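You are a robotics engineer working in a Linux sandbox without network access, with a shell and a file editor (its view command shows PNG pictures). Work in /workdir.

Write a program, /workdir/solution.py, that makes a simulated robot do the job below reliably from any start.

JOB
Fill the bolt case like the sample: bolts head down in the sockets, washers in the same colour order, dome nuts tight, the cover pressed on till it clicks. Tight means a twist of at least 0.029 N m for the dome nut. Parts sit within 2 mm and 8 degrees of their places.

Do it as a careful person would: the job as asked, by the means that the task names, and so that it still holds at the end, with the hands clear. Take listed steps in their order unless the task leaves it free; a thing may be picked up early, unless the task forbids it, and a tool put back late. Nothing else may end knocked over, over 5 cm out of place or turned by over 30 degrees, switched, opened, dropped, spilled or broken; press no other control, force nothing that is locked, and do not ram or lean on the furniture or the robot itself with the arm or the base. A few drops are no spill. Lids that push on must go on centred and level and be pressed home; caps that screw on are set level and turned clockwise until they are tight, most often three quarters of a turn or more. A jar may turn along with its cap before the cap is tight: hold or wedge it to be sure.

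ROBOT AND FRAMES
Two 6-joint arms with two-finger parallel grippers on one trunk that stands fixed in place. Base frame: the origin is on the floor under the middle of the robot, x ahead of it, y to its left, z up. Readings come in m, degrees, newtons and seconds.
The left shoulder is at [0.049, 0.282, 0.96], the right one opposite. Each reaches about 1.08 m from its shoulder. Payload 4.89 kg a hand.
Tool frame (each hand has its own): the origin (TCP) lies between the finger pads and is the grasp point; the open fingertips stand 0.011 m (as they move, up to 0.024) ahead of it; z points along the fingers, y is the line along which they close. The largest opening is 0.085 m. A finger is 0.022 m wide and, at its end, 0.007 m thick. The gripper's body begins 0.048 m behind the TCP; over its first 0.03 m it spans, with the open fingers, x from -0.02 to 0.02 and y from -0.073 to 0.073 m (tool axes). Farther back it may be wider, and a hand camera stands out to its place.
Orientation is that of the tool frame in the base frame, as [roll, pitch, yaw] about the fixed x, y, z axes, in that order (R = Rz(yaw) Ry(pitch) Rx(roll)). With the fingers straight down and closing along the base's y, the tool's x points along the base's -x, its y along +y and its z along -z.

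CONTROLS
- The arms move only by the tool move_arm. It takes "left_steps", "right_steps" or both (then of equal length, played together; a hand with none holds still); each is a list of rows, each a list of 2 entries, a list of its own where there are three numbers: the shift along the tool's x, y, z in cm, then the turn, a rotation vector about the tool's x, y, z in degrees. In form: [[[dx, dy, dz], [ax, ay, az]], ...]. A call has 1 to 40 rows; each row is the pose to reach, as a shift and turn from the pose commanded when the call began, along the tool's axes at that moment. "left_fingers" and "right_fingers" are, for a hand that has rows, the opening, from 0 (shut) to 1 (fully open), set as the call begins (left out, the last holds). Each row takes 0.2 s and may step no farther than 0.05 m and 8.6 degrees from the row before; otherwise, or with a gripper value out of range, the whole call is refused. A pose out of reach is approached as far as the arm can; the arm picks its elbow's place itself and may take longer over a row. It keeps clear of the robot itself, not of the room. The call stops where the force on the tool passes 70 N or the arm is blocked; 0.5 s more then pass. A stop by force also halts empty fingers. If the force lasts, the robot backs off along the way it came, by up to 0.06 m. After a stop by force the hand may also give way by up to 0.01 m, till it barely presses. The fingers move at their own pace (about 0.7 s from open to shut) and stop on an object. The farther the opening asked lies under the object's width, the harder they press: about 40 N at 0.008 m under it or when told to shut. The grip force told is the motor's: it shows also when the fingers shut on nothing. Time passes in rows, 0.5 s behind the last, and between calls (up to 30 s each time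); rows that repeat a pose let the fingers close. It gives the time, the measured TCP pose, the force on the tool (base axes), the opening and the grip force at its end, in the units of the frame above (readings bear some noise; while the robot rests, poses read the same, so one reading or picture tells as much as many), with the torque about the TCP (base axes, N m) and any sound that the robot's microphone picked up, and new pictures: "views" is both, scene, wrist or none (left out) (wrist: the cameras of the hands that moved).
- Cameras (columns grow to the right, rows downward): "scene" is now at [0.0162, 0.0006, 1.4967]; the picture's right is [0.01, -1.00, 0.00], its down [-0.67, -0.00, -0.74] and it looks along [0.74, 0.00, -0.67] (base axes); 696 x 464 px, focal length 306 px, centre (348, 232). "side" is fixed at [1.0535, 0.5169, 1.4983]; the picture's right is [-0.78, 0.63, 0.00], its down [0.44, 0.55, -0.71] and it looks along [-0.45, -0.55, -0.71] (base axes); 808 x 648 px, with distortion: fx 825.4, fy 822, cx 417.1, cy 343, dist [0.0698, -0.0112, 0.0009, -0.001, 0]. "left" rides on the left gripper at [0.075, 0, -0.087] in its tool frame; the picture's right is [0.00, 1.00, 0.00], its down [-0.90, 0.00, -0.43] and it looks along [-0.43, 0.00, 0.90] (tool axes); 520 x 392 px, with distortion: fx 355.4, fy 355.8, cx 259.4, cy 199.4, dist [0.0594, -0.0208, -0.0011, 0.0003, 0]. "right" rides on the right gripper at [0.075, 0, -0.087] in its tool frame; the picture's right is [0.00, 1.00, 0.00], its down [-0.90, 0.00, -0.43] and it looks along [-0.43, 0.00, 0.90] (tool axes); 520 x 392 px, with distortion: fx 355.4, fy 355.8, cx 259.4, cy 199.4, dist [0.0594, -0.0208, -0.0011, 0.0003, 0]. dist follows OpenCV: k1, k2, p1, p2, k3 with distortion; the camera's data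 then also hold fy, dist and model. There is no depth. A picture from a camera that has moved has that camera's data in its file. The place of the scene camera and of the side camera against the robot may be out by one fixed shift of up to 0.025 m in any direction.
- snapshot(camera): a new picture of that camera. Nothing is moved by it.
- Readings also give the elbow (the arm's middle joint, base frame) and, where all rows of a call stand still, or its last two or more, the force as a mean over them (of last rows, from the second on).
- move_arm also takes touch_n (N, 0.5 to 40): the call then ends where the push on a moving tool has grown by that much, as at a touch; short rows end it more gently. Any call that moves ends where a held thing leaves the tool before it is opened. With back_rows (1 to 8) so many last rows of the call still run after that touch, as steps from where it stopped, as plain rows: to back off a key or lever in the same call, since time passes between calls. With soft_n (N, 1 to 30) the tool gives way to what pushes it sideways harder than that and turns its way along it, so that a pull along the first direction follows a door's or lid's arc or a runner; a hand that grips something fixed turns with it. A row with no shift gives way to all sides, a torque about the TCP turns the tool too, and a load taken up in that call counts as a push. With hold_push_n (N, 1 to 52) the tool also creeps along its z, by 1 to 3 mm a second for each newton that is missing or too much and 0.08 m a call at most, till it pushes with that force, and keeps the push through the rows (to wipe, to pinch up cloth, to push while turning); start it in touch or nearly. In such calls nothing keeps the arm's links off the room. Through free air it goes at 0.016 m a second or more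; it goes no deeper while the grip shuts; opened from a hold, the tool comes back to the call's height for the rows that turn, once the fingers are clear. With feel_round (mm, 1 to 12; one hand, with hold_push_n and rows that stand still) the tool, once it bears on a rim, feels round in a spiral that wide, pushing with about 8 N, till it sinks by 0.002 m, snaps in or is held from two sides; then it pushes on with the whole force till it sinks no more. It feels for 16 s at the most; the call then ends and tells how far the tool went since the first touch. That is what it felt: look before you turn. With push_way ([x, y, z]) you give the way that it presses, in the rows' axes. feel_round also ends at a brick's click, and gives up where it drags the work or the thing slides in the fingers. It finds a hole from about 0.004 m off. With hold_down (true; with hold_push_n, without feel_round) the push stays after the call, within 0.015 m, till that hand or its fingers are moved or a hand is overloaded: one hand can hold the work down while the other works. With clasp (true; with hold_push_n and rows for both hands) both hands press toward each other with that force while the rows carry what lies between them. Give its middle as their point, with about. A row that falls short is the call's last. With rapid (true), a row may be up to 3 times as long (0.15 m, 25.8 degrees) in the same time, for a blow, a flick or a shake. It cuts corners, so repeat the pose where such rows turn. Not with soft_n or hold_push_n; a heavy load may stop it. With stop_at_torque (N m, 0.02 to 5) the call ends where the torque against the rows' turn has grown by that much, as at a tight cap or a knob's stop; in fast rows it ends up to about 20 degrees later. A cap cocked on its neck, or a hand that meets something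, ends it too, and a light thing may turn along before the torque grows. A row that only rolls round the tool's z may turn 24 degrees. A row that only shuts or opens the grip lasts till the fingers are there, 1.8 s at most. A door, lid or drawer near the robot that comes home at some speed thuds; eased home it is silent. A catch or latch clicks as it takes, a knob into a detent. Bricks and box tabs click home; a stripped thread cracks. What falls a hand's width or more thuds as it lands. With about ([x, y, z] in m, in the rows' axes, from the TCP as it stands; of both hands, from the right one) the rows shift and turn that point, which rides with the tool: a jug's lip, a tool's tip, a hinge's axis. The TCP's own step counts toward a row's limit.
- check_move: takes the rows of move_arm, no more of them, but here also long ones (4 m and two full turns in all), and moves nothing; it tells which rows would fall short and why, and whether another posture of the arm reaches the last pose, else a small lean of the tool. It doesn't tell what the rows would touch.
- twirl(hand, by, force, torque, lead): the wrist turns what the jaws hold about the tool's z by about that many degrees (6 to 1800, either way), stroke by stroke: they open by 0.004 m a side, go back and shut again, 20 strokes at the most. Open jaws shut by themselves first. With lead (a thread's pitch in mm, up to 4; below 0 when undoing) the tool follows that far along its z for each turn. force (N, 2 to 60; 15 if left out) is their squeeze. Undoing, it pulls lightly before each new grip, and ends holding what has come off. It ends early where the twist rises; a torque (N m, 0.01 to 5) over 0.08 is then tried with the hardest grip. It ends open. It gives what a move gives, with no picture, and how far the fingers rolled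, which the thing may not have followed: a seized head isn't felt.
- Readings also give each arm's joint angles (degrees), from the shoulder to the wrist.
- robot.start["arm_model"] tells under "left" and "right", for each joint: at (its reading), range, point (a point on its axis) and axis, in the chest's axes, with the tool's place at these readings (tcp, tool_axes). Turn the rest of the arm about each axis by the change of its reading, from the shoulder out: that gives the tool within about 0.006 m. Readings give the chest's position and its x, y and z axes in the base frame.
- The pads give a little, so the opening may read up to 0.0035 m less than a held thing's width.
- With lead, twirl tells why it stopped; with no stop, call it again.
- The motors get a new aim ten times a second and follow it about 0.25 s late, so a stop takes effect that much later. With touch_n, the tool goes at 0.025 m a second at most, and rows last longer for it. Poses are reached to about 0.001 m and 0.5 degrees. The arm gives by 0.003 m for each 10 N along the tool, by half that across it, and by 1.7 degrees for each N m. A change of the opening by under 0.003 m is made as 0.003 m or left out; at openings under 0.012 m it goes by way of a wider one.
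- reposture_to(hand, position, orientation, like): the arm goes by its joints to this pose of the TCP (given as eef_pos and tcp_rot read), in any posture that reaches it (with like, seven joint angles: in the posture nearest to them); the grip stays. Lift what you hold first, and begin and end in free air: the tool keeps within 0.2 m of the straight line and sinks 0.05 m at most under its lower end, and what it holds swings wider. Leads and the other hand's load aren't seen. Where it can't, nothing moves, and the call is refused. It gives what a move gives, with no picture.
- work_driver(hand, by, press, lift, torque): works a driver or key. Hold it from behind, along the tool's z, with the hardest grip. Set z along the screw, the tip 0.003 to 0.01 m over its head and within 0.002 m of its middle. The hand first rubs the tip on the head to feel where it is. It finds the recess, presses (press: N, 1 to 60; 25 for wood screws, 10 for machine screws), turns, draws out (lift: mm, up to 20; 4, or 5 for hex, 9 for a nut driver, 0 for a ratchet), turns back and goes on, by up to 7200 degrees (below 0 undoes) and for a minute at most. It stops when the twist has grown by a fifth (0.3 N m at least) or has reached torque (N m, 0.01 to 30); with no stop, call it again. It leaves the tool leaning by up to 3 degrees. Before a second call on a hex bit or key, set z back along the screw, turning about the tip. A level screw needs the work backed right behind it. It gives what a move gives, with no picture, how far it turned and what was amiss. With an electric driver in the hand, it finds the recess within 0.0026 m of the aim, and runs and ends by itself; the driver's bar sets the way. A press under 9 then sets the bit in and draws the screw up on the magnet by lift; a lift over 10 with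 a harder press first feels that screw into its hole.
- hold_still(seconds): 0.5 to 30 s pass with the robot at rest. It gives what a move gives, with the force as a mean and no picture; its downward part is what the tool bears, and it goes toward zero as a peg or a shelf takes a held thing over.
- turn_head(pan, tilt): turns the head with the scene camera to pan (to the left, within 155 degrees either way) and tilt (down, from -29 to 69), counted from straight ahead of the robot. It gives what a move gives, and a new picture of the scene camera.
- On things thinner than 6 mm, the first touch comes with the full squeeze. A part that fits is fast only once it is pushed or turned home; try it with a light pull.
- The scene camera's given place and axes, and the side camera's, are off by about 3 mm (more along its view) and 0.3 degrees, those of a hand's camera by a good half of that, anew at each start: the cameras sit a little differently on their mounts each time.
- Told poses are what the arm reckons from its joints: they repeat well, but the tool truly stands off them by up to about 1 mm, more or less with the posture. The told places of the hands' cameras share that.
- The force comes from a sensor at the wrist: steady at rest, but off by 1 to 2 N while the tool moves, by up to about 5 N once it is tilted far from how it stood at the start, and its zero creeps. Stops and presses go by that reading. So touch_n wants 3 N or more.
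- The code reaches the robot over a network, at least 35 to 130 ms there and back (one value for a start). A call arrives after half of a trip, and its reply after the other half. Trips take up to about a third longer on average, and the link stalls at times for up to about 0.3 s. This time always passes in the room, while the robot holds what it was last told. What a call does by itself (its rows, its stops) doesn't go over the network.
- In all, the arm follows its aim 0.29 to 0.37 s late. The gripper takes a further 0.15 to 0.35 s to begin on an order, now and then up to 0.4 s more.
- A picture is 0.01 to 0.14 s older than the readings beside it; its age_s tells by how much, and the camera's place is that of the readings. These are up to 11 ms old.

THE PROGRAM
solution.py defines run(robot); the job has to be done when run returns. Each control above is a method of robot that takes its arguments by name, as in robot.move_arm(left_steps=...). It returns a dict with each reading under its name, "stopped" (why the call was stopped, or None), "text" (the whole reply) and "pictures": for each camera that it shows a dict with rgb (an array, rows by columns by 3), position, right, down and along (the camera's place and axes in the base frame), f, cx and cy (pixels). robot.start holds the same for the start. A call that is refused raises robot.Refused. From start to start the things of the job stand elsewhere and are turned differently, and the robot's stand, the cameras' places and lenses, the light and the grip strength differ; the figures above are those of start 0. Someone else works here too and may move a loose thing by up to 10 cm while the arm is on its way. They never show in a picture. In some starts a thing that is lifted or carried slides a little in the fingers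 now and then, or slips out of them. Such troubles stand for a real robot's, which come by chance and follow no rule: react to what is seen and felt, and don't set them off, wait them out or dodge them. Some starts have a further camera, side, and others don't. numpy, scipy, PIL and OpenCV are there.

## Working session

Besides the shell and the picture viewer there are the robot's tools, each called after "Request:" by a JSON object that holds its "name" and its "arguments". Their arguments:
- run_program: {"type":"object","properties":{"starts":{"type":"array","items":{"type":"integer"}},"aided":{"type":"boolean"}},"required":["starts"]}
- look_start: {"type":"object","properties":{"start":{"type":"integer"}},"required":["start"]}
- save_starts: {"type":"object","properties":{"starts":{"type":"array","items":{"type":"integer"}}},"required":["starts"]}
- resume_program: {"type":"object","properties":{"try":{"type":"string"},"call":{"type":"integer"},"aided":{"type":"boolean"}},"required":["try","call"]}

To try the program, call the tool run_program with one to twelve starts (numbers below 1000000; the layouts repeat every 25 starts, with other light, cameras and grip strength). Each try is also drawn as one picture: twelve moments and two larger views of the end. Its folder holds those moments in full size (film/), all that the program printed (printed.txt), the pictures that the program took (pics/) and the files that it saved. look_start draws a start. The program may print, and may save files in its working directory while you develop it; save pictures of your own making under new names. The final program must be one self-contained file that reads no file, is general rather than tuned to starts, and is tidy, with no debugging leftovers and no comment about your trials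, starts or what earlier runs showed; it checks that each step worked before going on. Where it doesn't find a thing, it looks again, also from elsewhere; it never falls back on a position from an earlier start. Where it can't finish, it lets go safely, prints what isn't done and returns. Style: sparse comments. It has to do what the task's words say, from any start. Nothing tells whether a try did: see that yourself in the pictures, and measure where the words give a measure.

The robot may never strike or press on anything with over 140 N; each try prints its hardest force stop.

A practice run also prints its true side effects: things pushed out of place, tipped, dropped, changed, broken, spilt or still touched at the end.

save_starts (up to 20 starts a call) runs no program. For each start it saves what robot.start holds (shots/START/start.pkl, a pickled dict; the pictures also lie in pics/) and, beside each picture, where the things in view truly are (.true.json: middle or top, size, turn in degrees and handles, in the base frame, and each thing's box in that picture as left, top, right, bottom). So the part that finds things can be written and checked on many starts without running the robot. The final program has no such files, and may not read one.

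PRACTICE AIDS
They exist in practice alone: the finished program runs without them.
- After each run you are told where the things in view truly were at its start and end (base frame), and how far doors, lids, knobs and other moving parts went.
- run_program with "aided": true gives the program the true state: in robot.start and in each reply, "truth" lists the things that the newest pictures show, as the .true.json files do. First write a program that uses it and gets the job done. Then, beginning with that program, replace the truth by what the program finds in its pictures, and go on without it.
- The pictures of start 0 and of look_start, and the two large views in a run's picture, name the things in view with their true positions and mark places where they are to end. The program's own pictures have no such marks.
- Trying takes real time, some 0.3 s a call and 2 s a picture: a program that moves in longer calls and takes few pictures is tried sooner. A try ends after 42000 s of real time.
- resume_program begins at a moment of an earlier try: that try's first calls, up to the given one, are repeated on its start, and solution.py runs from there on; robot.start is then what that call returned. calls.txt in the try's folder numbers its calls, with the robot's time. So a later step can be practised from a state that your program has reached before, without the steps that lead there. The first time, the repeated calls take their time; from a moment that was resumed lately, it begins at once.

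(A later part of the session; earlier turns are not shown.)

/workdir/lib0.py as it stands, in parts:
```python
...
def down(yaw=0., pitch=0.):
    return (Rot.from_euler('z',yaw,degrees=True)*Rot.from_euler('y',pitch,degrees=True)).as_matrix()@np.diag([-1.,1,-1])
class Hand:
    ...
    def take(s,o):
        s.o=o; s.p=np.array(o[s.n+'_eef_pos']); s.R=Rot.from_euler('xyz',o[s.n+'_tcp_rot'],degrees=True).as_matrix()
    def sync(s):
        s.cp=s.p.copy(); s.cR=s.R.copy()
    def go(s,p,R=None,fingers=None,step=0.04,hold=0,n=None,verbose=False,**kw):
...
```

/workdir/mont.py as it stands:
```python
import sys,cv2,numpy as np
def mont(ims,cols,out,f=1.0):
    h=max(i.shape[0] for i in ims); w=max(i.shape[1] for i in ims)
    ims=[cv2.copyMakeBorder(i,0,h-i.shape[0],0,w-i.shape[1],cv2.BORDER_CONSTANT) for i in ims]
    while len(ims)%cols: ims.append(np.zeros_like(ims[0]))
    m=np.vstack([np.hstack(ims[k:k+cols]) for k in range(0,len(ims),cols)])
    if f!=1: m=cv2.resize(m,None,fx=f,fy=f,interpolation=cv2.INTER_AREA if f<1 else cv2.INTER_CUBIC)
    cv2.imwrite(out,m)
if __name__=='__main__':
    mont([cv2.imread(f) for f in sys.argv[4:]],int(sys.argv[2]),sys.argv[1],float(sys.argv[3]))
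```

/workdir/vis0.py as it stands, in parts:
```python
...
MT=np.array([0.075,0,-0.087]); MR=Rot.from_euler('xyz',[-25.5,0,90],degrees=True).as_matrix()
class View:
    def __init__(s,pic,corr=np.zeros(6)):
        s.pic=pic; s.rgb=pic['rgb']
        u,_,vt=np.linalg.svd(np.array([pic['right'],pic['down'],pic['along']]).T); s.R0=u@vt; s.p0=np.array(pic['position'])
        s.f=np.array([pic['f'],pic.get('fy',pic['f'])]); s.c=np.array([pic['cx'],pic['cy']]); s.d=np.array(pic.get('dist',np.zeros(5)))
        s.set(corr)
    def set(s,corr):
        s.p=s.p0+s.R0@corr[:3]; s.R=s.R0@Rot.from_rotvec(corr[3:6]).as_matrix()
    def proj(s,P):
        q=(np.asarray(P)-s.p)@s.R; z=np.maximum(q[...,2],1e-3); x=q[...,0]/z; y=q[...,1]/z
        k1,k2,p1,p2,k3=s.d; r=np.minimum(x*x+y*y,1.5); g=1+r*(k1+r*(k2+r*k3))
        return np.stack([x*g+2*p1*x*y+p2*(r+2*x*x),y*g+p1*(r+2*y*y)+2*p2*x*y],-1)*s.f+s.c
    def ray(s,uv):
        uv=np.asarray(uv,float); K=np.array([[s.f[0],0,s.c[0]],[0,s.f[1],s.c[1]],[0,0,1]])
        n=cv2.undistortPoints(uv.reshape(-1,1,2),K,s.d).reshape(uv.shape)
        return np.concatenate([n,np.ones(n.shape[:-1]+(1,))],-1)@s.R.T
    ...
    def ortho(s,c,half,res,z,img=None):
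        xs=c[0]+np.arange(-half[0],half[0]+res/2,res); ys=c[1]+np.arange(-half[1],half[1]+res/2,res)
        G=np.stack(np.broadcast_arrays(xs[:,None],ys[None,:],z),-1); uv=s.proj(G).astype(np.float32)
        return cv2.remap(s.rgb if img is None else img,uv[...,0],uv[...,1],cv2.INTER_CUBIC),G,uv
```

```bash
cd /workdir; cat > ba1.py <<'E'
from vis0 import *
from mont import mont
from scipy.sparse import lil_matrix
log=pickle.load(open('runs/004_start0/log.pkl','rb'))
def fingermask():
    m=np.full((392,520),255,np.uint8)
    cv2.fillPoly(m,[np.array([[0,305],[85,240],[145,240],[145,320],[100,392],[0,392]])],0)
    return m&m[:,::-1]
FM=fingermask()
def hp(im):
    g=cv2.cvtColor(im,cv2.COLOR_RGB2GRAY).astype(np.float32); g=np.log(g+10)
    return cv2.GaussianBlur(g,(0,0),1.0)-cv2.GaussianBlur(g,(0,0),5)
def tracks(V,c,half,z,res=0.0004,W=14,S=12,stepn=12):
    O=[v.ortho(c,half,res,z) for v in V]; H=[hp(o[0]) for o in O]
    M=[cv2.erode(cv2.remap(FM,o[2][...,0],o[2][...,1],cv2.INTER_NEAREST),np.ones((2*W+11,)*2))>0 for o in O]
    ev=cv2.cornerMinEigenVal(H[0],2*W+1)
    obs=[];P=[]
    for i in range(W+S,H[0].shape[0]-W-S,stepn):
      for j in range(W+S,H[0].shape[1]-W-S,stepn):
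        if not M[0][i,j]: continue
        T=H[0][i-W:i+W+1,j-W:j+W+1]; ob=[(0,O[0][2][i,j])]
        for k in range(1,len(V)):
            if not M[k][i,j]: continue
            r=cv2.matchTemplate(H[k][i-W-S:i+W+S+1,j-W-S:j+W+S+1],T,cv2.TM_CCOEFF_NORMED)
            a,b=np.unravel_index(r.argmax(),r.shape)
            if r[a,b]<0.8 or min(a,b)<1 or max(a,b)>2*S-1: continue
            g=np.array([r[a+1,b]-r[a-1,b],r[a,b+1]-r[a,b-1]])/2
            x=(r[a+1,b+1]+r[a-1,b-1]-r[a+1,b-1]-r[a-1,b+1])/4
            Hs=np.array([[r[a+1,b]+r[a-1,b]-2*r[a,b],x],[x,r[a,b+1]+r[a,b-1]-2*r[a,b]]])
            if np.linalg.eigvalsh(-Hs)[0]<0.02: continue
            d=np.array([a,b])-S-np.linalg.solve(Hs,g)
            ob.append((k,V[k].proj(O[0][1][i,j]+np.r_[d*res,0])))
        if len(ob)>=4:
            obs+=[(len(P),k,*uv) for k,uv in ob]; P.append(O[0][1][i,j])
    return np.array(obs),np.array(P),O
def tri(V,obs,n):
    A=np.zeros((n,3,3));b=np.zeros((n,3))
    for k,v in enumerate(V):
        o=obs[obs[:,1]==k]
        if not len(o): continue
        r=v.ray(o[:,2:]); r/=np.linalg.norm(r,axis=1)[:,None]
        Q=np.eye(3)-r[:,:,None]*r[:,None,:]; i=o[:,0].astype(int)
        np.add.at(A,i,Q); np.add.at(b,i,Q@v.p)
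    return np.linalg.solve(A,b[...,None])[...,0]
def resid(V,obs,P):
    e=np.zeros((len(obs),2))
    for k,v in enumerate(V):
        m=obs[:,1]==k; e[m]=v.proj(P[obs[m,0].astype(int)])-obs[m,2:]
    return e
if __name__=='__main__':
  for h in ('right','left'):
    L=[o for o in log if h in o['pictures']]
    V=[View(o['pictures'][h]) for o in L]
    obs,P,O=tracks(V,[0.79,-0.005],[0.07,0.12],0.812); print(len(P),len(obs))
    for src in ('cam','eef','camR+eefp'):
        for o,v in zip(L,V):
            v.__init__(o['pictures'][h])
            if src=='eef':
                R=Rot.from_euler('xyz',o[h+'_tcp_rot'],degrees=True).as_matrix(); v.R0=R@MR; v.p0=o[h+'_eef_pos']+R@MT
            if src=='camR+eefp': v.p0=o[h+'_eef_pos']+v.R0@MR.T@MT
        def f(x):
            for v in V: v.set(x*1e-3)
            return np.r_[resid(V,obs,tri(V,obs,len(P))).ravel(),x/3]
        r=least_squares(f,np.zeros(6),loss='soft_l1',f_scale=.3); e=f(r.x)[:-6].reshape(-1,2)
        print(h,src,'t(tool)',MR@r.x[:3],'rot deg',np.degrees(r.x[3:]*1e-3),'med',np.median(np.abs(e)))
        print(np.array([np.median(e[obs[:,1]==k],0) if (obs[:,1]==k).any() else [9,9] for k in range(len(V))]).T.round(2))
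        Q=tri(V,obs,len(P)); print(np.percentile(Q[:,2],[10,30,50,70,90])*1000)
        if src=='cam':
            pickle.dump(r.x*1e-3,open(f'corr0_{h}.pkl','wb'))
            if h=='right':
                cv2.imwrite('v/a.png',cv2.cvtColor(np.vstack([V[k].ortho([0.8,-0.005],[0.04,0.11],0.00015,z)[0] for k,z in((10,0.817),(16,0.817))]),cv2.COLOR_RGB2BGR))
E
time python3 ba1.py
```

```text
463 4756
right cam t(tool) [-0.944  0.927  1.071] rot deg [-0.017  0.198  0.331] med 0.14109883571369153
[[ 0.12 -0.1   0.5   0.03  0.12 -0.06 -0.03 -0.   -0.12 -0.24  0.16 -0.06 -0.23 -0.27 -0.   -0.01  0.33]
 [-0.07 -0.04  0.06  0.16  0.26 -0.17 -0.03 -0.2   0.17  0.08  0.01  0.02 -0.07  0.03  0.08  0.01 -0.14]]
[800.323 801.93  806.251 813.73  816.876]
right eef t(tool) [-1.426  0.379  0.779] rot deg [0.1   0.319 0.153] med 0.13827724033059496
[[ 0.14 -0.09 -0.04  0.06  0.13 -0.03 -0.18  0.11  0.02  0.04  0.02 -0.03  0.12  0.1   0.04  0.03 -0.22]
 [-0.13 -0.07 -0.1  -0.02 -0.19 -0.15  0.23  0.17  0.12  0.1  -0.08  0.02 -0.03 -0.08 -0.03  0.06  0.17]]
[800.491 801.993 806.266 813.804 816.982]
right camR+eefp t(tool) [-1.459  0.478  0.78 ] rot deg [0.1   0.287 0.215] med 0.12178946514350741
[[ 0.06  0.   -0.08  0.13  0.12  0.07 -0.15 -0.04 -0.02 -0.07 -0.04 -0.04  0.09  0.07  0.03  0.02 -0.07]
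 [-0.04 -0.15 -0.09 -0.05 -0.12 -0.11  0.19  0.07  0.12  0.15 -0.02  0.03 -0.02 -0.07 -0.02  0.06  0.09]]
[800.558 801.931 806.311 813.874 817.013]
417 4627
left cam t(tool) [ 0.56  -0.421 -1.349] rot deg [ 0.037  0.048 -0.081] med 0.220823155922929
[[ 0.22 -0.14 -0.13  0.02  0.03 -0.36  0.44  0.2   0.19 -0.3  -0.42  0.01 -0.03  0.09  0.19  0.2  -0.17]
 [-0.14  0.09  0.01  0.2  -0.24  0.02  0.28 -0.03 -0.15 -0.01  0.08 -0.49 -0.45  0.59  0.39  0.51 -0.46]]
[799.98  801.863 807.097 813.265 816.4  ]
left eef t(tool) [ 0.459  0.49  -2.529] rot deg [-0.038 -0.05  -0.033] med 0.22244928334485792
[[-0.09 -0.19 -0.03 -0.13 -0.14 -0.14  0.07  0.49  0.18  0.03  0.63  0.4   0.36 -0.26 -0.21 -0.19 -0.39]
 [ 0.05  0.01  0.21 -0.08 -0.06 -0.04  0.3   0.52 -0.17 -0.29 -0.39 -0.36 -0.46  0.34  0.37  0.34 -0.12]]
[799.976 801.8   806.964 813.102 816.248]
left camR+eefp t(tool) [ 0.413  0.509 -2.516] rot deg [-0.063 -0.07   0.106] med 0.20998148632781977
[[-0.14 -0.06 -0.07 -0.07 -0.02 -0.12  0.03  0.44  0.14 -0.05  0.64  0.39  0.36 -0.29 -0.23 -0.22 -0.35]
 [-0.04  0.06  0.08 -0.01 -0.05 -0.01  0.33  0.5  -0.2  -0.28 -0.38 -0.34 -0.45  0.36  0.39  0.35 -0.15]]
[800.139 802.02  807.275 813.206 816.356]
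real	0m9.784s
user	0m10.926s
sys	0m0.408s
```

View /workdir/v/a.png

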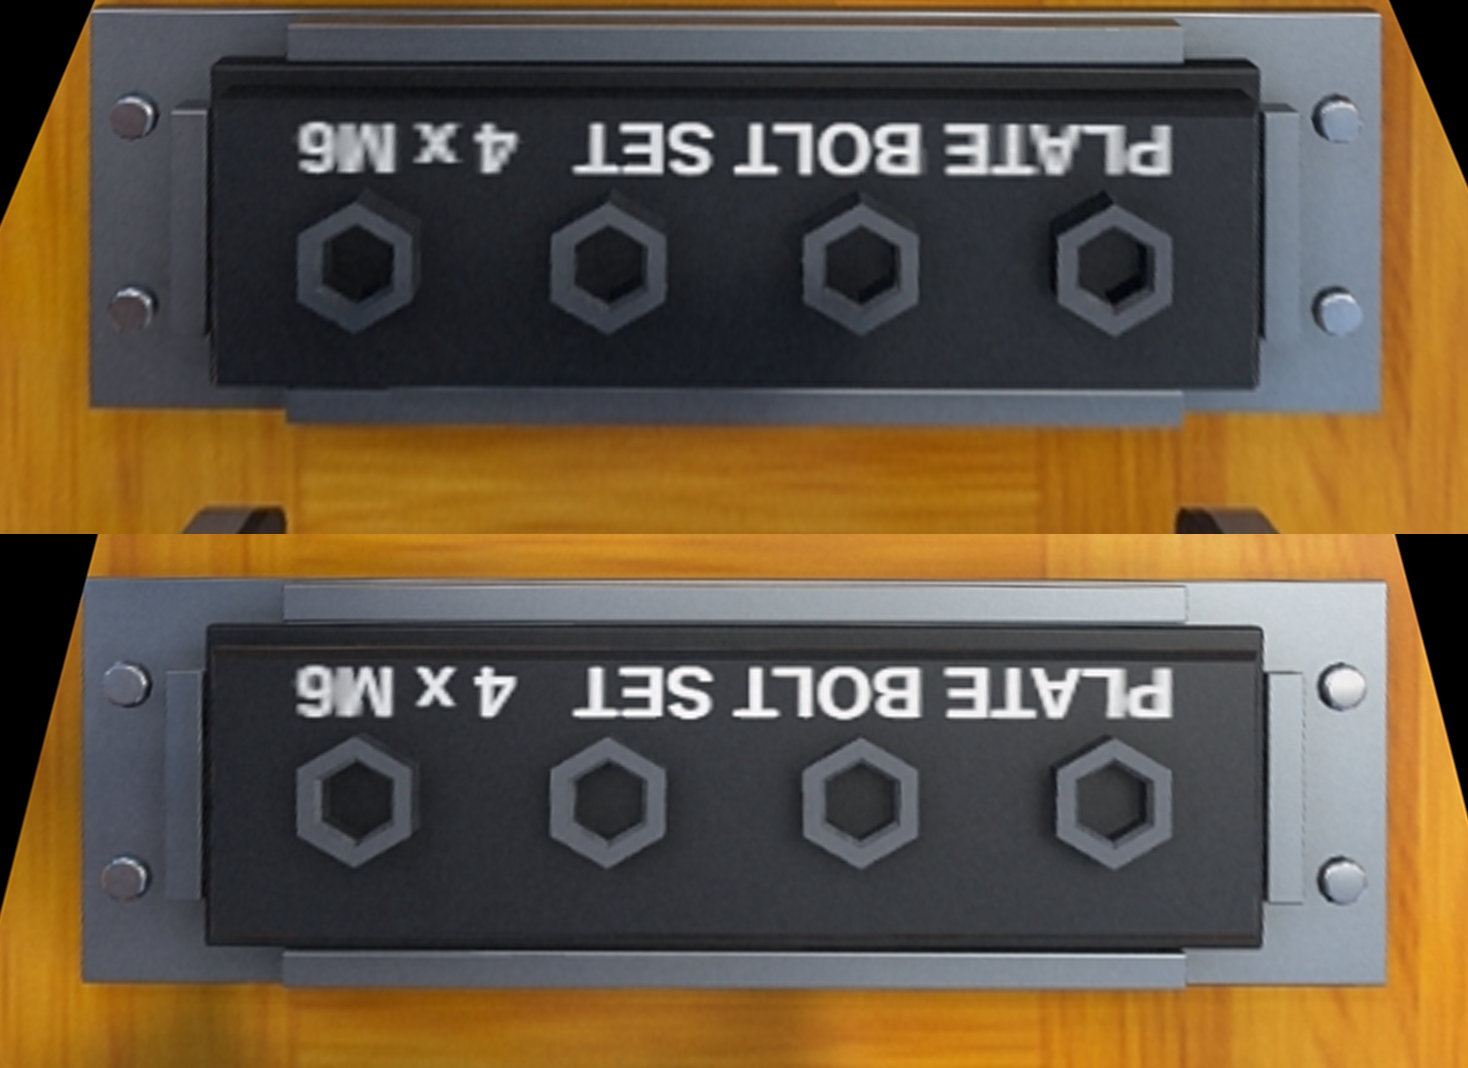

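```bash
cd /workdir; cat > z0.py <<'E'
from vis0 import *
from mont import mont
log=pickle.load(open('runs/003_start0/log.pkl','rb'))
C={h:pickle.load(open(f'corr0_{h}.pkl','rb')) for h in('left','right')}
def V(i):
    h=list(log[i]['pictures'])[0]; return View(log[i]['pictures'][h],C[h])
def o(i,c,z): return cv2.cvtColor(V(i).ortho(c,[0.018,0.015],0.0001,z)[0],cv2.COLOR_RGB2BGR)
ims=[o(9,[.742,-.201],.804),o(10,[.742,-.201],.804),o(12,[.742,-.201],.804),o(13,[.742,-.201],.804),o(15,[.705,.217],.804),
o(15,[.772,.265],.804),o(15,[.817,.252],.804),o(9,[.782,-.201],.805),o(9,[.778,-.147],.805),o(13,[.782,-.201],.805),
o(12,[.782,-.201],.805),o(15,[.706,.177],.806),o(15,[.736,.255],.806),o(15,[.768,.203],.806),o(6,[.895,.014],.843)]
mont(ims,5,'v/a.png')
E
python3 z0.py
```

```text
(no output)
```

View /workdir/v/a.png

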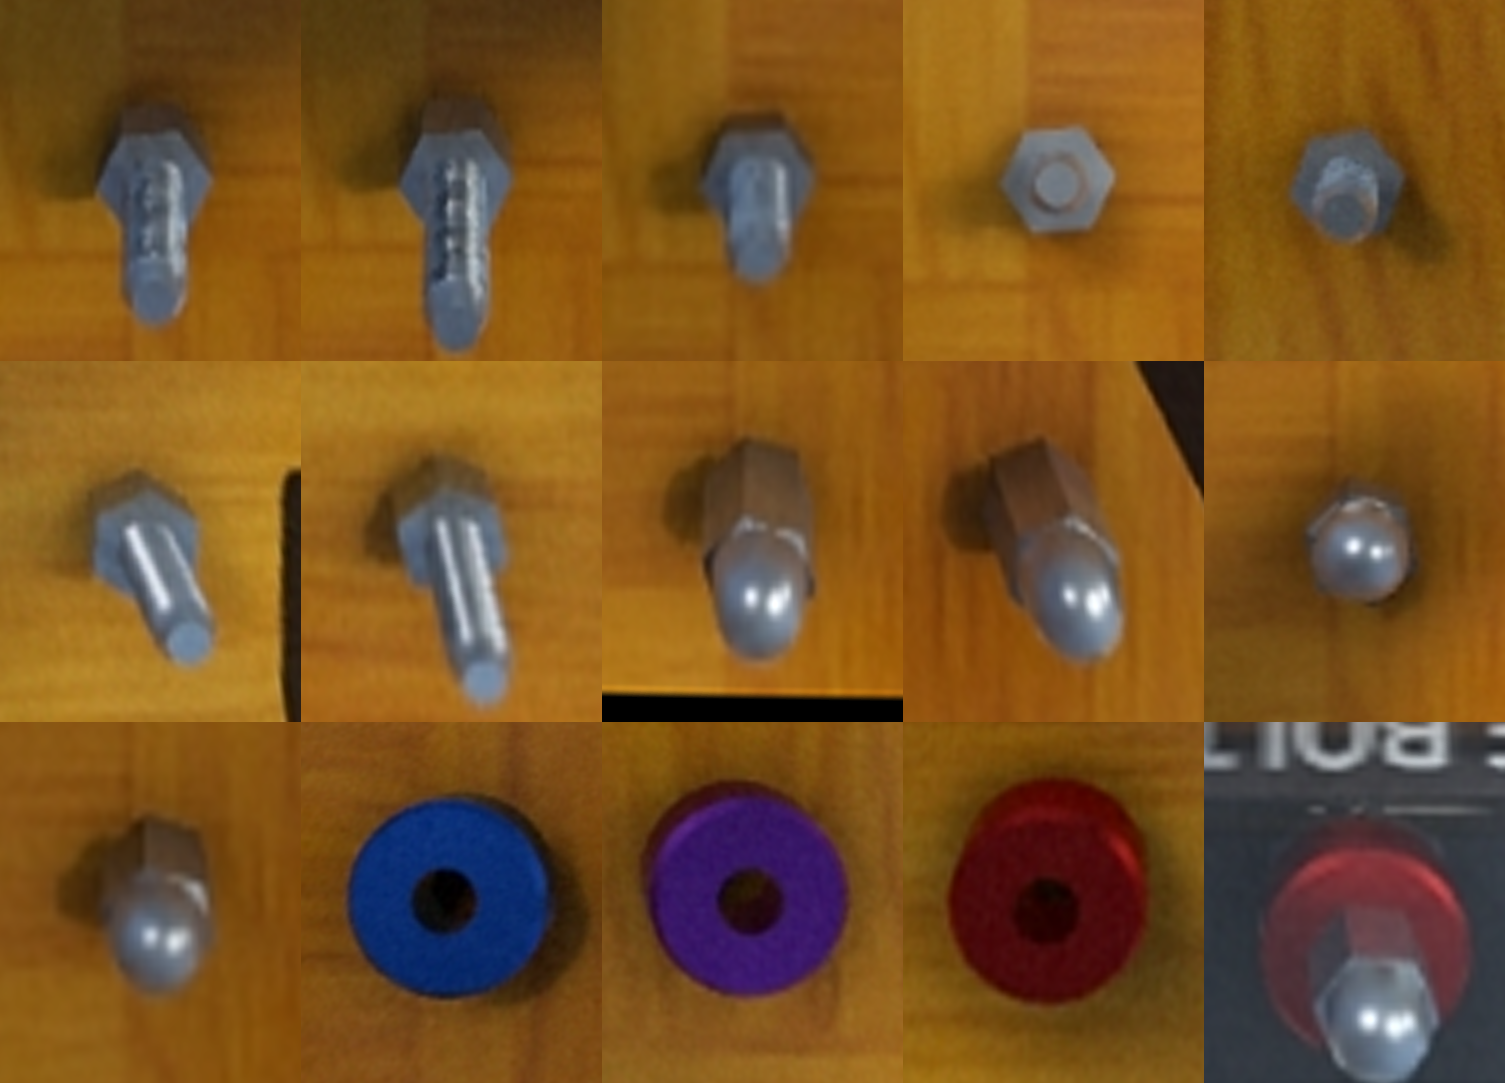

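```bash
cd /workdir; cat lib0.py > solution.py; cat >> solution.py <<'E'
def run(robot):
    R=Hand(robot,'right'); rng=np.random.default_rng(0)
    h=R
    h.go([0.75,-0.1,1.0],down())
    c=np.array([0.8,-0.06,0.87])
    h.go(c,down())
    print('direct small')
    for k in range(8):
        h.go(c+np.r_[rng.normal(0,.0005,2),0])
    print('with descent 5mm')
    for k in range(6):
        t=c+np.r_[rng.normal(0,.0005,2),0]
        d=h.cR.T@(t-h.cp)*100; u=h.cR.T@np.array([0,0,.5])
        o=robot.move_arm(right_steps=[[(d+u).tolist(),[0,0,0]],[(d+u).tolist(),[0,0,0]],[d.tolist(),[0,0,0]]]); h.take(o); h.cp=t
        print(np.round((t-c)*1000,1),np.round((h.p-t)*1000,1))
    print('with jog')
    for k in range(6):
        t=c+np.r_[rng.normal(0,.0005,2),0]
        d=h.cR.T@(t-h.cp)*100; u=h.cR.T@np.array([-.3,.3,.3])
        o=robot.move_arm(right_steps=[[(d+u).tolist(),[0,0,0]],[(d+u).tolist(),[0,0,0]],[d.tolist(),[0,0,0]]]); h.take(o); h.cp=t
        print(np.round((t-c)*1000,1),np.round((h.p-t)*1000,1))
    print('ramp')
    for k in range(10):
        h.go(c+[0,0.0002*k,0])
    for k in range(10):
        h.go(c+[0.0002*k,0.0018,0])
    h.go([0.72,-0.12,0.87])
    for f in (0,0.12,0.24,0.35,0.6,0.75):
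        h.go([0.72,-0.12,0.835],down(),fingers=f,hold=4)
        h.go([0.72,-0.12,0.81],n=12,touch_n=3,verbose=(f==0))
        h.sync()
        o=robot.hold_still(seconds=0.5); h.take(o); print('rest',h.p,o['right_mean force'])
        h.sync()
E
```

```text
(no output)
```

Request:
{"name": "run_program", "arguments": {"starts": [0]}}

```text
start 0: the program ran to its end; ended at 82 s after 61 calls; force stops 0; side effects: none; picture: runs/005_start0/film.png
truly, at the start (base frame, m): short plate bolt middle [0.772, 0.265, 0.808], turned 87.0 degrees; blue trim washer middle [0.706, 0.177, 0.803], turned 92.0 degrees; short plate bolt middle [0.742, -0.201, 0.808], turned 65.0 degrees; red trim washer middle [0.768, 0.203, 0.803], turned 68.0 degrees; short plate bolt middle [0.817, 0.252, 0.808], turned -137.0 degrees; purple trim washer middle [0.736, 0.255, 0.803], turned -92.0 degrees; short plate bolt middle [0.705, 0.217, 0.808], turned 70.0 degrees; green trim washer middle [0.811, 0.146, 0.803], turned 136.0 degrees; dome nut middle [0.778, -0.147, 0.806], turned -98.0 degrees; dome nut middle [0.867, -0.206, 0.806], turned 45.0 degrees; dome nut middle [0.912, -0.23, 0.806], turned 61.0 degrees; dome nut middle [0.782, -0.201, 0.806], turned 43.0 degrees; clear case cover middle [0.716, 0.051, 0.817], turned -86.0 degrees; bolt case tray middle [0.8, -0.005, 0.81], turned -90.0 degrees; finished sample middle [0.895, -0.005, 0.834], turned -90.0 degrees
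truly, at the end (base frame, m): short plate bolt middle [0.772, 0.265, 0.808], turned 87.0 degrees; blue trim washer middle [0.706, 0.177, 0.803], turned 92.0 degrees; short plate bolt middle [0.742, -0.201, 0.808], turned 65.0 degrees; red trim washer middle [0.768, 0.203, 0.803], turned 68.0 degrees; short plate bolt middle [0.817, 0.252, 0.808], turned -137.0 degrees; purple trim washer middle [0.736, 0.255, 0.803], turned -92.0 degrees; short plate bolt middle [0.705, 0.217, 0.808], turned 70.0 degrees; green trim washer middle [0.811, 0.146, 0.803], turned 136.0 degrees; dome nut middle [0.778, -0.147, 0.806], turned -98.0 degrees; dome nut middle [0.867, -0.206, 0.806], turned 45.0 degrees; dome nut middle [0.912, -0.23, 0.806], turned 61.0 degrees; dome nut middle [0.782, -0.201, 0.806], turned 43.0 degrees; clear case cover middle [0.716, 0.051, 0.817], turned -86.0 degrees; bolt case tray middle [0.8, -0.005, 0.81], turned -90.0 degrees; finished sample middle [0.895, -0.005, 0.834], turned -90.0 degrees; packing slip middle [0.985, -0.045, 0.8], turned -87.0 degrees
on: [0.0001, -0.0002, 0.96]
chest axes: [[1.0, 0.0, 0.0], [0.0, 1.0, 0.0], [0.0, 0.0, 1.0]]
head pan, tilt: [0.4, 42.0]
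stopped in row 8 (right hand): the force on the tool changed by as much as was asked; the commanded pose now lies on the row's line, as far along as the tool got
rest [ 0.7198 -0.1197  0.8243] [-0.16, -0.55, 1.24]
right t=57.4 cmd [ 0.72  -0.12   0.835] err [-0.2  0.1  0.2] [ 0.1  0.1 -0. ] F [0.0, -0.3, 0.1] op 0.0099 0.1 
right t=59.5 cmd [ 0.72 -0.12  0.81] err [-0.2  0.  14.7] [ 0.1  0.1 -0. ] F [-0.1, -0.4, 2.3] op 0.0099 0.0 stopped in row 7 (right hand): the force on the tool changed by as much as was asked; the commanded pose now lies on the row's line, as far along as the tool got
rest [ 0.7198 -0.12    0.8247] [0.07, -0.4, 1.43]
right t=62.5 cmd [ 0.72  -0.12   0.835] err [-0.3  0.2 -0.3] [ 0.1  0.1 -0. ] F [-0.3, -0.8, -0.8] op 0.02 0.1 
right t=64.6 cmd [ 0.72 -0.12  0.81] err [ 0.3  0.1 14.5] [ 0.1  0.1 -0. ] F [-0.2, -0.1, 2.0] op 0.02 0.1 stopped in row 7 (right hand): the force on the tool changed by as much as was asked; the commanded pose now lies on the row's line, as far along as the tool got
rest [ 0.7203 -0.1199  0.8246] [-0.08, -0.3, 1.27]
right t=67.6 cmd [ 0.72  -0.12   0.835] err [ 0.2  0.1 -0.1] [-0.4 -0.4 -0. ] F [-0.4, -0.3, 0.2] op 0.0301 0.0 
right t=69.7 cmd [ 0.72 -0.12  0.81] err [ 0.3  0.1 14.1] [-0.4 -0.4 -0. ] F [-0.6, -0.6, 1.9] op 0.0301 0.1 stopped in row 7 (right hand): the force on the tool changed by as much as was asked; the commanded pose now lies on the row's line, as far along as the tool got
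rest [ 0.7203 -0.1198  0.8241] [-0.5, -0.32, 1.24]
right t=72.8 cmd [ 0.72  -0.12   0.835] err [-0.7  0.2  0.2] [ 0.1  0.1 -0. ] F [0.6, -0.8, 0.6] op 0.0509 0.1 
right t=75.3 cmd [ 0.72 -0.12  0.81] err [-0.5 -0.1 11.1] [ 0.1  0.1 -0. ] F [-0.5, -1.0, 1.6] op 0.0509 0.0 stopped in row 9 (right hand): the force on the tool changed by as much as was asked; the commanded pose now lies on the row's line, as far along as the tool got
rest [ 0.7195 -0.1201  0.8211] [-0.42, -0.84, 1.35]
right t=78.4 cmd [ 0.72  -0.12   0.835] err [ 0.1 -0.1  0.1] [ 0.1  0.1 -0. ] F [-0.7, -0.6, 0.4] op 0.064 0.0 
right t=81.1 cmd [ 0.72 -0.12  0.81] err [0.5 0.  8.3] [ 0.1  0.1 -0. ] F [-0.7, -0.1, 1.1] op 0.064 0.1 stopped in row 11 (right hand): the force on the tool changed by as much as was asked; the commanded pose now lies on the row's line, as far along as the tool got
rest [ 0.7204 -0.12    0.8184] [-0.63, -0.4, 0.81]
```

```bash
cd /workdir; cut -c1-170 runs/005_start0/printed.txt | grep -v '^left\|^chest\|^head'
```

```text
right t=1.6 cmd [ 0.75 -0.1   1.  ] err [ 0.1  0.9 -0.4] [ 0.1  0.1 -0. ] F [-0.2, -0.3, 0.1] op 0.0851 0.0 
right t=3.2 cmd [ 0.8  -0.06  0.87] err [-0.4  0.3  0.3] [ 0.1  0.1 -0. ] F [-0.3, -0.6, 0.4] op 0.0851 0.0 
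direct small
right t=4.2 cmd [ 0.8001 -0.0601  0.87  ] err [-0.5  0.3  0.1] [ 0.2 -0.  -0. ] F [-0.3, -0.6, 0.5] op 0.0851 0.2 
right t=5.2 cmd [ 0.8003 -0.0599  0.87  ] err [-0.1  0.2 -0.1] [ 0.1 -0.  -0. ] F [-0.6, -0.2, 0.4] op 0.0851 0.1 
right t=6.2 cmd [ 0.7997 -0.0598  0.87  ] err [-0.2 -0.1 -0.3] [ 0.1 -0.  -0. ] F [-0.5, -0.3, 0.6] op 0.0851 0.0 
right t=7.3 cmd [ 0.8007 -0.0595  0.87  ] err [-0.7  1.   0. ] [ 0.1 -0.  -0. ] F [0.0, -0.8, 0.9] op 0.0851 0.1 
right t=8.3 cmd [ 0.7996 -0.0606  0.87  ] err [-0.2  0.2 -0.4] [ 0.2 -0.  -0. ] F [-0.1, -0.6, 0.8] op 0.0851 0.0 
right t=9.3 cmd [ 0.7997 -0.06    0.87  ] err [-0.6  0.7 -0.2] [ 0.1 -0.  -0. ] F [-0.2, -0.5, 0.3] op 0.0851 0.0 
right t=10.3 cmd [ 0.7988 -0.0601  0.87  ] err [ 0.3  0.8 -0.2] [ 0.1 -0.  -0. ] F [-0.2, -0.3, 0.3] op 0.0851 0.0 
right t=11.3 cmd [ 0.7994 -0.0604  0.87  ] err [-0.2  0.1 -0.3] [ 0.1 -0.  -0. ] F [-0.1, -0.2, 0.4] op 0.0851 0.0 
with descent 5mm
[-0.3 -0.2  0. ] [-0.4  0.7 -0.3]
[0.2 0.5 0. ] [0.1 0.1 0.3]
[-0.1  0.7  0. ] [0.4 0.  0.1]
[-0.3  0.2  0. ] [-0.2  0.7  0. ]
[0.5 0.  0. ] [-0.1  0.8 -0.3]
[-0.4 -0.5  0. ] [-0.4  0.5 -0.1]
with jog
[-0.2  0.1  0. ] [-0.3  0.6 -0.3]
[-0.5 -0.1  0. ] [ 0.   0.7 -0.3]
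[-0.1  0.3  0. ] [-0.6  0.9 -0.2]
[0.1 0.2 0. ] [-0.1  0.6 -0.2]
[-0.3 -0.1  0. ] [-0.7  0.4  0. ]
[0.4 0.7 0. ] [-0.2  0.5  0.2]
ramp
right t=29.4 cmd [ 0.8  -0.06  0.87] err [0.3 1.1 0.3] [ 0.1 -0.  -0. ] F [-1.5, -0.6, 0.0] op 0.0851 0.1 
right t=30.4 cmd [ 0.8    -0.0598  0.87  ] err [0.2 0.9 0.2] [ 0.1 -0.  -0. ] F [-1.3, -0.5, 0.1] op 0.0851 0.0 
right t=31.4 cmd [ 0.8    -0.0596  0.87  ] err [0.2 0.7 0.2] [ 0.1 -0.  -0. ] F [-1.6, -0.5, 0.2] op 0.0851 0.0 
right t=32.5 cmd [ 0.8    -0.0594  0.87  ] err [0.2 0.5 0.2] [ 0.1 -0.  -0. ] F [-1.4, -0.5, 0.2] op 0.0851 0.2 
right t=33.5 cmd [ 0.8    -0.0592  0.87  ] err [0.2 0.3 0.2] [ 0.1 -0.  -0. ] F [-1.5, -0.5, 0.3] op 0.0851 0.0 
right t=34.5 cmd [ 0.8   -0.059  0.87 ] err [0.3 0.1 0.2] [ 0.1 -0.  -0. ] F [-1.6, -0.4, 0.3] op 0.0851 0.1 
right t=35.6 cmd [ 0.8    -0.0588  0.87  ] err [0.2 1.2 0. ] [ 0.1 -0.  -0. ] F [-1.2, -0.9, 0.2] op 0.0851 0.1 
right t=36.7 cmd [ 0.8    -0.0586  0.87  ] err [0.2 1.  0. ] [ 0.1 -0.  -0. ] F [-0.9, -0.8, 0.0] op 0.0851 0.0 
right t=37.7 cmd [ 0.8    -0.0584  0.87  ] err [0.2 0.8 0. ] [ 0.1 -0.  -0. ] F [-1.2, -0.6, -0.1] op 0.0851 0.1 
right t=38.7 cmd [ 0.8    -0.0582  0.87  ] err [0.2 0.6 0. ] [ 0.1 -0.  -0. ] F [-1.0, -0.9, 0.1] op 0.0851 0.1 
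right t=39.7 cmd [ 0.8    -0.0582  0.87  ] err [0.2 0.6 0. ] [ 0.1 -0.  -0. ] F [-1.0, -0.8, -0.1] op 0.0851 0.0 
right t=40.7 cmd [ 0.8002 -0.0582  0.87  ] err [0.  0.6 0. ] [ 0.1 -0.  -0. ] F [-1.1, -0.7, 0.1] op 0.0851 0.1 
right t=41.8 cmd [ 0.8004 -0.0582  0.87  ] err [-0.2  0.6  0. ] [ 0.1 -0.  -0. ] F [-1.0, -0.9, 0.1] op 0.0851 0.2 
right t=42.8 cmd [ 0.8006 -0.0582  0.87  ] err [-0.4  0.6  0. ] [ 0.1 -0.  -0. ] F [-0.9, -0.7, 0.0] op 0.0851 0.2 
right t=43.8 cmd [ 0.8008 -0.0582  0.87  ] err [-0.6  0.6  0. ] [ 0.1 -0.  -0. ] F [-1.1, -0.7, 0.0] op 0.0851 0.0 
right t=44.8 cmd [ 0.801  -0.0582  0.87  ] err [-0.8  0.6  0. ] [ 0.1 -0.  -0. ] F [-1.0, -0.8, 0.1] op 0.0851 0.0 
right t=45.8 cmd [ 0.8012 -0.0582  0.87  ] err [0.1 0.5 0.1] [ 0.1 -0.  -0. ] F [-0.9, -0.8, 0.4] op 0.0851 0.1 
right t=46.9 cmd [ 0.8014 -0.0582  0.87  ] err [-0.1  0.5  0.1] [ 0.1 -0.  -0. ] F [-1.2, -1.0, 0.4] op 0.0851 0.0 
right t=47.9 cmd [ 0.8016 -0.0582  0.87  ] err [-0.3  0.5  0.1] [ 0.1 -0.  -0. ] F [-1.3, -0.7, 0.2] op 0.0851 0.1 
right t=48.9 cmd [ 0.8018 -0.0582  0.87  ] err [-0.5  0.5  0.1] [ 0.1 -0.  -0. ] F [-0.8, -0.8, 0.5] op 0.0851 0.1 
right t=50.3 cmd [ 0.72 -0.12  0.87] err [-0.1  0.3  0.1] [ 0.3 -0.2  0. ] F [-0.5, -0.3, 0.3] op 0.0851 0.1 
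right t=52.3 cmd [ 0.72  -0.12   0.835] err [-0.2  0.3 -0.3] [ 0.1  0.1 -0. ] F [0.0, -0.1, 0.9] op 0.0 31.3 
right t=54.5 cmd [ 0.72 -0.12  0.81] err [-0.2  0.3 14.3] [ 0.1  0.1 -0. ] F [-0.1, -0.7, 1.6] op 0.0 31.7 stopped in row 8 (right hand): the force on the tool changed by
clock: 54.5
right_eef_pos: [0.7198, -0.1197, 0.8243]
right_tcp_rot: [179.9, -0.1, 180.0]
right_wrist_force: [-0.1, -0.7, 1.6]
right_moment: [0.08, -0.02, 0.01]
right_opening: 0.0
right_finger_force: 31.7
right_joint angles: [13.8, 41.6, 0.0, 81.0, 122.5, 89.9, 13.8]
right_elbow: [0.3329, -0.3458, 1.278]
right joints allow a turn about the tool's z of: [160.0, -180.0]
stopped in row 8 (right hand): the force on the tool changed by as much as was asked; the commanded pose now lies on the row's line, as far along as the tool got
rest [ 0.7198 -0.1197  0.8243] [-0.16, -0.55, 1.24]
right t=57.4 cmd [ 0.72  -0.12   0.835] err [-0.2  0.1  0.2] [ 0.1  0.1 -0. ] F [0.0, -0.3, 0.1] op 0.0099 0.1 
right t=59.5 cmd [ 0.72 -0.12  0.81] err [-0.2  0.  14.7] [ 0.1  0.1 -0. ] F [-0.1, -0.4, 2.3] op 0.0099 0.0 stopped in row 7 (right hand): the force on the tool changed 
rest [ 0.7198 -0.12    0.8247] [0.07, -0.4, 1.43]
right t=62.5 cmd [ 0.72  -0.12   0.835] err [-0.3  0.2 -0.3] [ 0.1  0.1 -0. ] F [-0.3, -0.8, -0.8] op 0.02 0.1 
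right t=64.6 cmd [ 0.72 -0.12  0.81] err [ 0.3  0.1 14.5] [ 0.1  0.1 -0. ] F [-0.2, -0.1, 2.0] op 0.02 0.1 stopped in row 7 (right hand): the force on the tool changed by
rest [ 0.7203 -0.1199  0.8246] [-0.08, -0.3, 1.27]
right t=67.6 cmd [ 0.72  -0.12   0.835] err [ 0.2  0.1 -0.1] [-0.4 -0.4 -0. ] F [-0.4, -0.3, 0.2] op 0.0301 0.0 
right t=69.7 cmd [ 0.72 -0.12  0.81] err [ 0.3  0.1 14.1] [-0.4 -0.4 -0. ] F [-0.6, -0.6, 1.9] op 0.0301 0.1 stopped in row 7 (right hand): the force on the tool changed 
rest [ 0.7203 -0.1198  0.8241] [-0.5, -0.32, 1.24]
right t=72.8 cmd [ 0.72  -0.12   0.835] err [-0.7  0.2  0.2] [ 0.1  0.1 -0. ] F [0.6, -0.8, 0.6] op 0.0509 0.1 
right t=75.3 cmd [ 0.72 -0.12  0.81] err [-0.5 -0.1 11.1] [ 0.1  0.1 -0. ] F [-0.5, -1.0, 1.6] op 0.0509 0.0 stopped in row 9 (right hand): the force on the tool changed 
rest [ 0.7195 -0.1201  0.8211] [-0.42, -0.84, 1.35]
right t=78.4 cmd [ 0.72  -0.12   0.835] err [ 0.1 -0.1  0.1] [ 0.1  0.1 -0. ] F [-0.7, -0.6, 0.4] op 0.064 0.0 
right t=81.1 cmd [ 0.72 -0.12  0.81] err [0.5 0.  8.3] [ 0.1  0.1 -0. ] F [-0.7, -0.1, 1.1] op 0.064 0.1 stopped in row 11 (right hand): the force on the tool changed by 
rest [ 0.7204 -0.12    0.8184] [-0.63, -0.4, 0.81]
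```

```bash
cd /workdir; mkdir -p src; cat > src/a_base.py <<'E'
"""Fills the bolt case like the sample: bolts, washers, dome nuts, cover."""
import itertools
from dataclasses import dataclass

import cv2
import numpy as np
from scipy.spatial.transform import Rotation

MM = 0.001
UP = np.array([0.0, 0.0, 1.0])

# The robot
CAMERA_AT = np.array([0.075, 0.0, -0.087])
CAMERA_AXES = Rotation.from_euler("xyz", [-25.5, 0, 90], degrees=True).as_matrix()
FULL_OPENING = 0.085
TOOL_LENGTH, WRIST_SIDE, WRIST_AHEAD = 0.2423, 0.1337, 0.1
STRETCH_LIMIT = 0.809


class Trouble(Exception):
    """A step did not work."""


def turn(axis, degrees):
    return Rotation.from_euler(axis, degrees, degrees=True).as_matrix()


def tool_axes(yaw, lean=0.0):
    """Fingers down; a positive lean points them away from the camera's side."""
    return turn("z", yaw) @ turn("y", -lean) @ np.diag([-1.0, 1.0, -1.0])


def wrap(angle, period):
    return (angle + period / 2) % period - period / 2


def rotvec(matrix):
    return Rotation.from_matrix(matrix).as_rotvec(degrees=True)


def rotmat(vector):
    return Rotation.from_rotvec(vector, degrees=True).as_matrix()


def tip_depth(opening):
    """How far the fingertips stand ahead of the TCP."""
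    return np.sqrt(0.0575**2 - (opening / 2 - 0.0055) ** 2) - 0.0329


class View:
    """A hand camera's picture, with the means to map between it and the room."""

    def __init__(self, picture, tcp, mount):
        u, _, vt = np.linalg.svd(np.array([picture["right"], picture["down"], picture["along"]]).T)
        self.told_axes = u @ vt
        self.tool = self.told_axes @ CAMERA_AXES.T
        self.tcp = np.array(tcp)
        self.rgb = np.asarray(picture["rgb"])
        self.focal = np.array([picture["f"], picture.get("fy", picture["f"])])
        self.centre = np.array([picture["cx"], picture["cy"]])
        self.dist = np.array(picture.get("dist", np.zeros(5)), float)
        self.set_mount(mount)

    def set_mount(self, mount):
        self.at = self.tcp + self.tool @ (CAMERA_AT + mount[:3])
        self.axes = self.told_axes @ Rotation.from_rotvec(mount[3:6]).as_matrix()

    def project(self, points):
        q = (points - self.at) @ self.axes
        depth = np.maximum(q[..., 2], MM)
        x, y = q[..., 0] / depth, q[..., 1] / depth
        k1, k2, p1, p2, k3 = self.dist
        r = np.minimum(x * x + y * y, 1.5)
        gain = 1 + r * (k1 + r * (k2 + r * k3))
        u = x * gain + 2 * p1 * x * y + p2 * (r + 2 * x * x)
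        v = y * gain + p1 * (r + 2 * y * y) + 2 * p2 * x * y
        return np.stack([u, v], -1) * self.focal + self.centre

    def cast(self, points, z):
        """Where the lines of sight through the points meet the level z."""
        ray = points - self.at
        return self.at[:2] + ray[..., :2] * ((z - self.at[2]) / ray[..., 2:])

    def sample(self, points):
        """The colours at a grid of points, and which of them the picture shows."""
        uv = self.project(points).astype(np.float32)
        u, v = uv[..., 0], uv[..., 1]
        rows, cols = self.rgb.shape[:2]
        seen = (u > 1) & (v > 1) & (u < cols - 2) & (v < rows - 2)
        return cv2.remap(self.rgb, u, v, cv2.INTER_CUBIC, borderMode=cv2.BORDER_REPLICATE), seen


class Arm:
    def __init__(self, robot, side):
        self.robot, self.side = robot, side
        self.sign = 1 if side == "left" else -1
        start = robot.start
        self.base = np.array(start["chest position"]) + start["arm_model"][side]["point"][0]
        self.mount = np.zeros(6)
        self.read(start)
        self.aim, self.aim_axes = self.tcp, self.axes

    def read(self, reply):
        self.reply = reply
        self.tcp = np.array(reply[self.side + "_eef_pos"], float)
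        self.axes = turn("xyz", reply[self.side + "_tcp_rot"])
        self.opening = reply[self.side + "_opening"]
        self.force = np.array(reply[self.side + "_wrist_force"], float)

    def posture(self, tcp, axes):
        """The distance from shoulder to wrist, and the arm's heading, for a pose."""
        wrist = tcp - TOOL_LENGTH * axes[:, 2] - self.base
        heading = np.arctan2(wrist[1], wrist[0]) + self.sign * np.arcsin(WRIST_SIDE / np.hypot(*wrist[:2]))
        side = np.array([-np.sin(heading), np.cos(heading), 0.0])
        ahead = np.cross(axes[:, 2], side)
        wrist = wrist - WRIST_AHEAD * ahead / np.linalg.norm(ahead)
        return np.linalg.norm(wrist - side * (wrist @ side)), np.degrees(heading)

    def reaches(self, tcp, axes):
        return self.posture(tcp, axes)[0] <= STRETCH_LIMIT

    def follow(self, poses, opening=None, **options):
        """Plays the poses as rows and keeps track of the commanded pose."""
        rows = [[(self.aim_axes.T @ (p - self.aim) * 100).tolist(), rotvec(self.aim_axes.T @ axes).tolist()]
                for p, axes in poses]
        options[self.side + "_steps"] = rows
        if opening is not None:
            options[self.side + "_fingers"] = float(np.clip(opening / FULL_OPENING, 0, 1))
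        self.read(self.robot.move_arm(**options))
        aim, axes = poses[-1]
        miss, twist = self.tcp - aim, rotvec(self.axes @ axes.T)
        arrived = not self.reply["stopped"] and np.linalg.norm(miss) < 2 * MM and np.linalg.norm(twist) < 1
        share = 0.3 if arrived else 1.0
        self.aim, self.aim_axes = aim + share * miss, rotmat(share * twist) @ axes
        return self.reply

    def move(self, tcp, axes=None, opening=None, step=0.04, rest=0, **options):
        axes = self.aim_axes if axes is None else axes
        tcp = np.array(tcp, float)
        shift, twist = tcp - self.aim, rotvec(axes @ self.aim_axes.T)
        count = int(max(1, np.ceil(np.linalg.norm(shift) / step), np.ceil(np.linalg.norm(twist) / 8)))
        count = min(count, 40 - rest)
        poses = [(self.aim + shift * k / count, rotmat(twist * k / count) @ self.aim_axes)
                 for k in range(1, count + 1)]
        return self.follow(poses + poses[-1:] * rest, opening, **options)

    def look(self, tcp, axes=None, opening=None, rest=1, **options):
        self.move(tcp, axes, opening, rest=rest, views="wrist", **options)
        return View(self.reply["pictures"][self.side], self.tcp, self.mount)
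E
cat > harness.py <<'E'

# ---- dev harness
import pickle as _pk, time as _tm
class _Rec:
    def __init__(s,r): s._r=r; s.log=[]; s.start=r.start; s.Refused=r.Refused; s.n=0
    def __getattr__(s,k):
        f=getattr(s._r,k)
        def g(**a):
            o=f(**a); s.n+=1
            s.log.append((k,a,{x:y for x,y in o.items()}))
            return o
        return g
_run=run
def run(robot):
    global REC
    REC=r=_Rec(robot)
    try: _run(r)
    finally:
        st={k:v for k,v in robot.start.items() if k!='pictures'}
        _pk.dump((st,r.log),open('log.pkl','wb'))
E
cat > exp.py <<'E'
def run(robot):
    for side in ('left','right'):
        a=Arm(robot,side)
        a.look([0.68,0.2*a.sign,1.08],tool_axes(0))
E
cat src/a_base.py exp.py harness.py > solution.py
```

```text
(no output)
```

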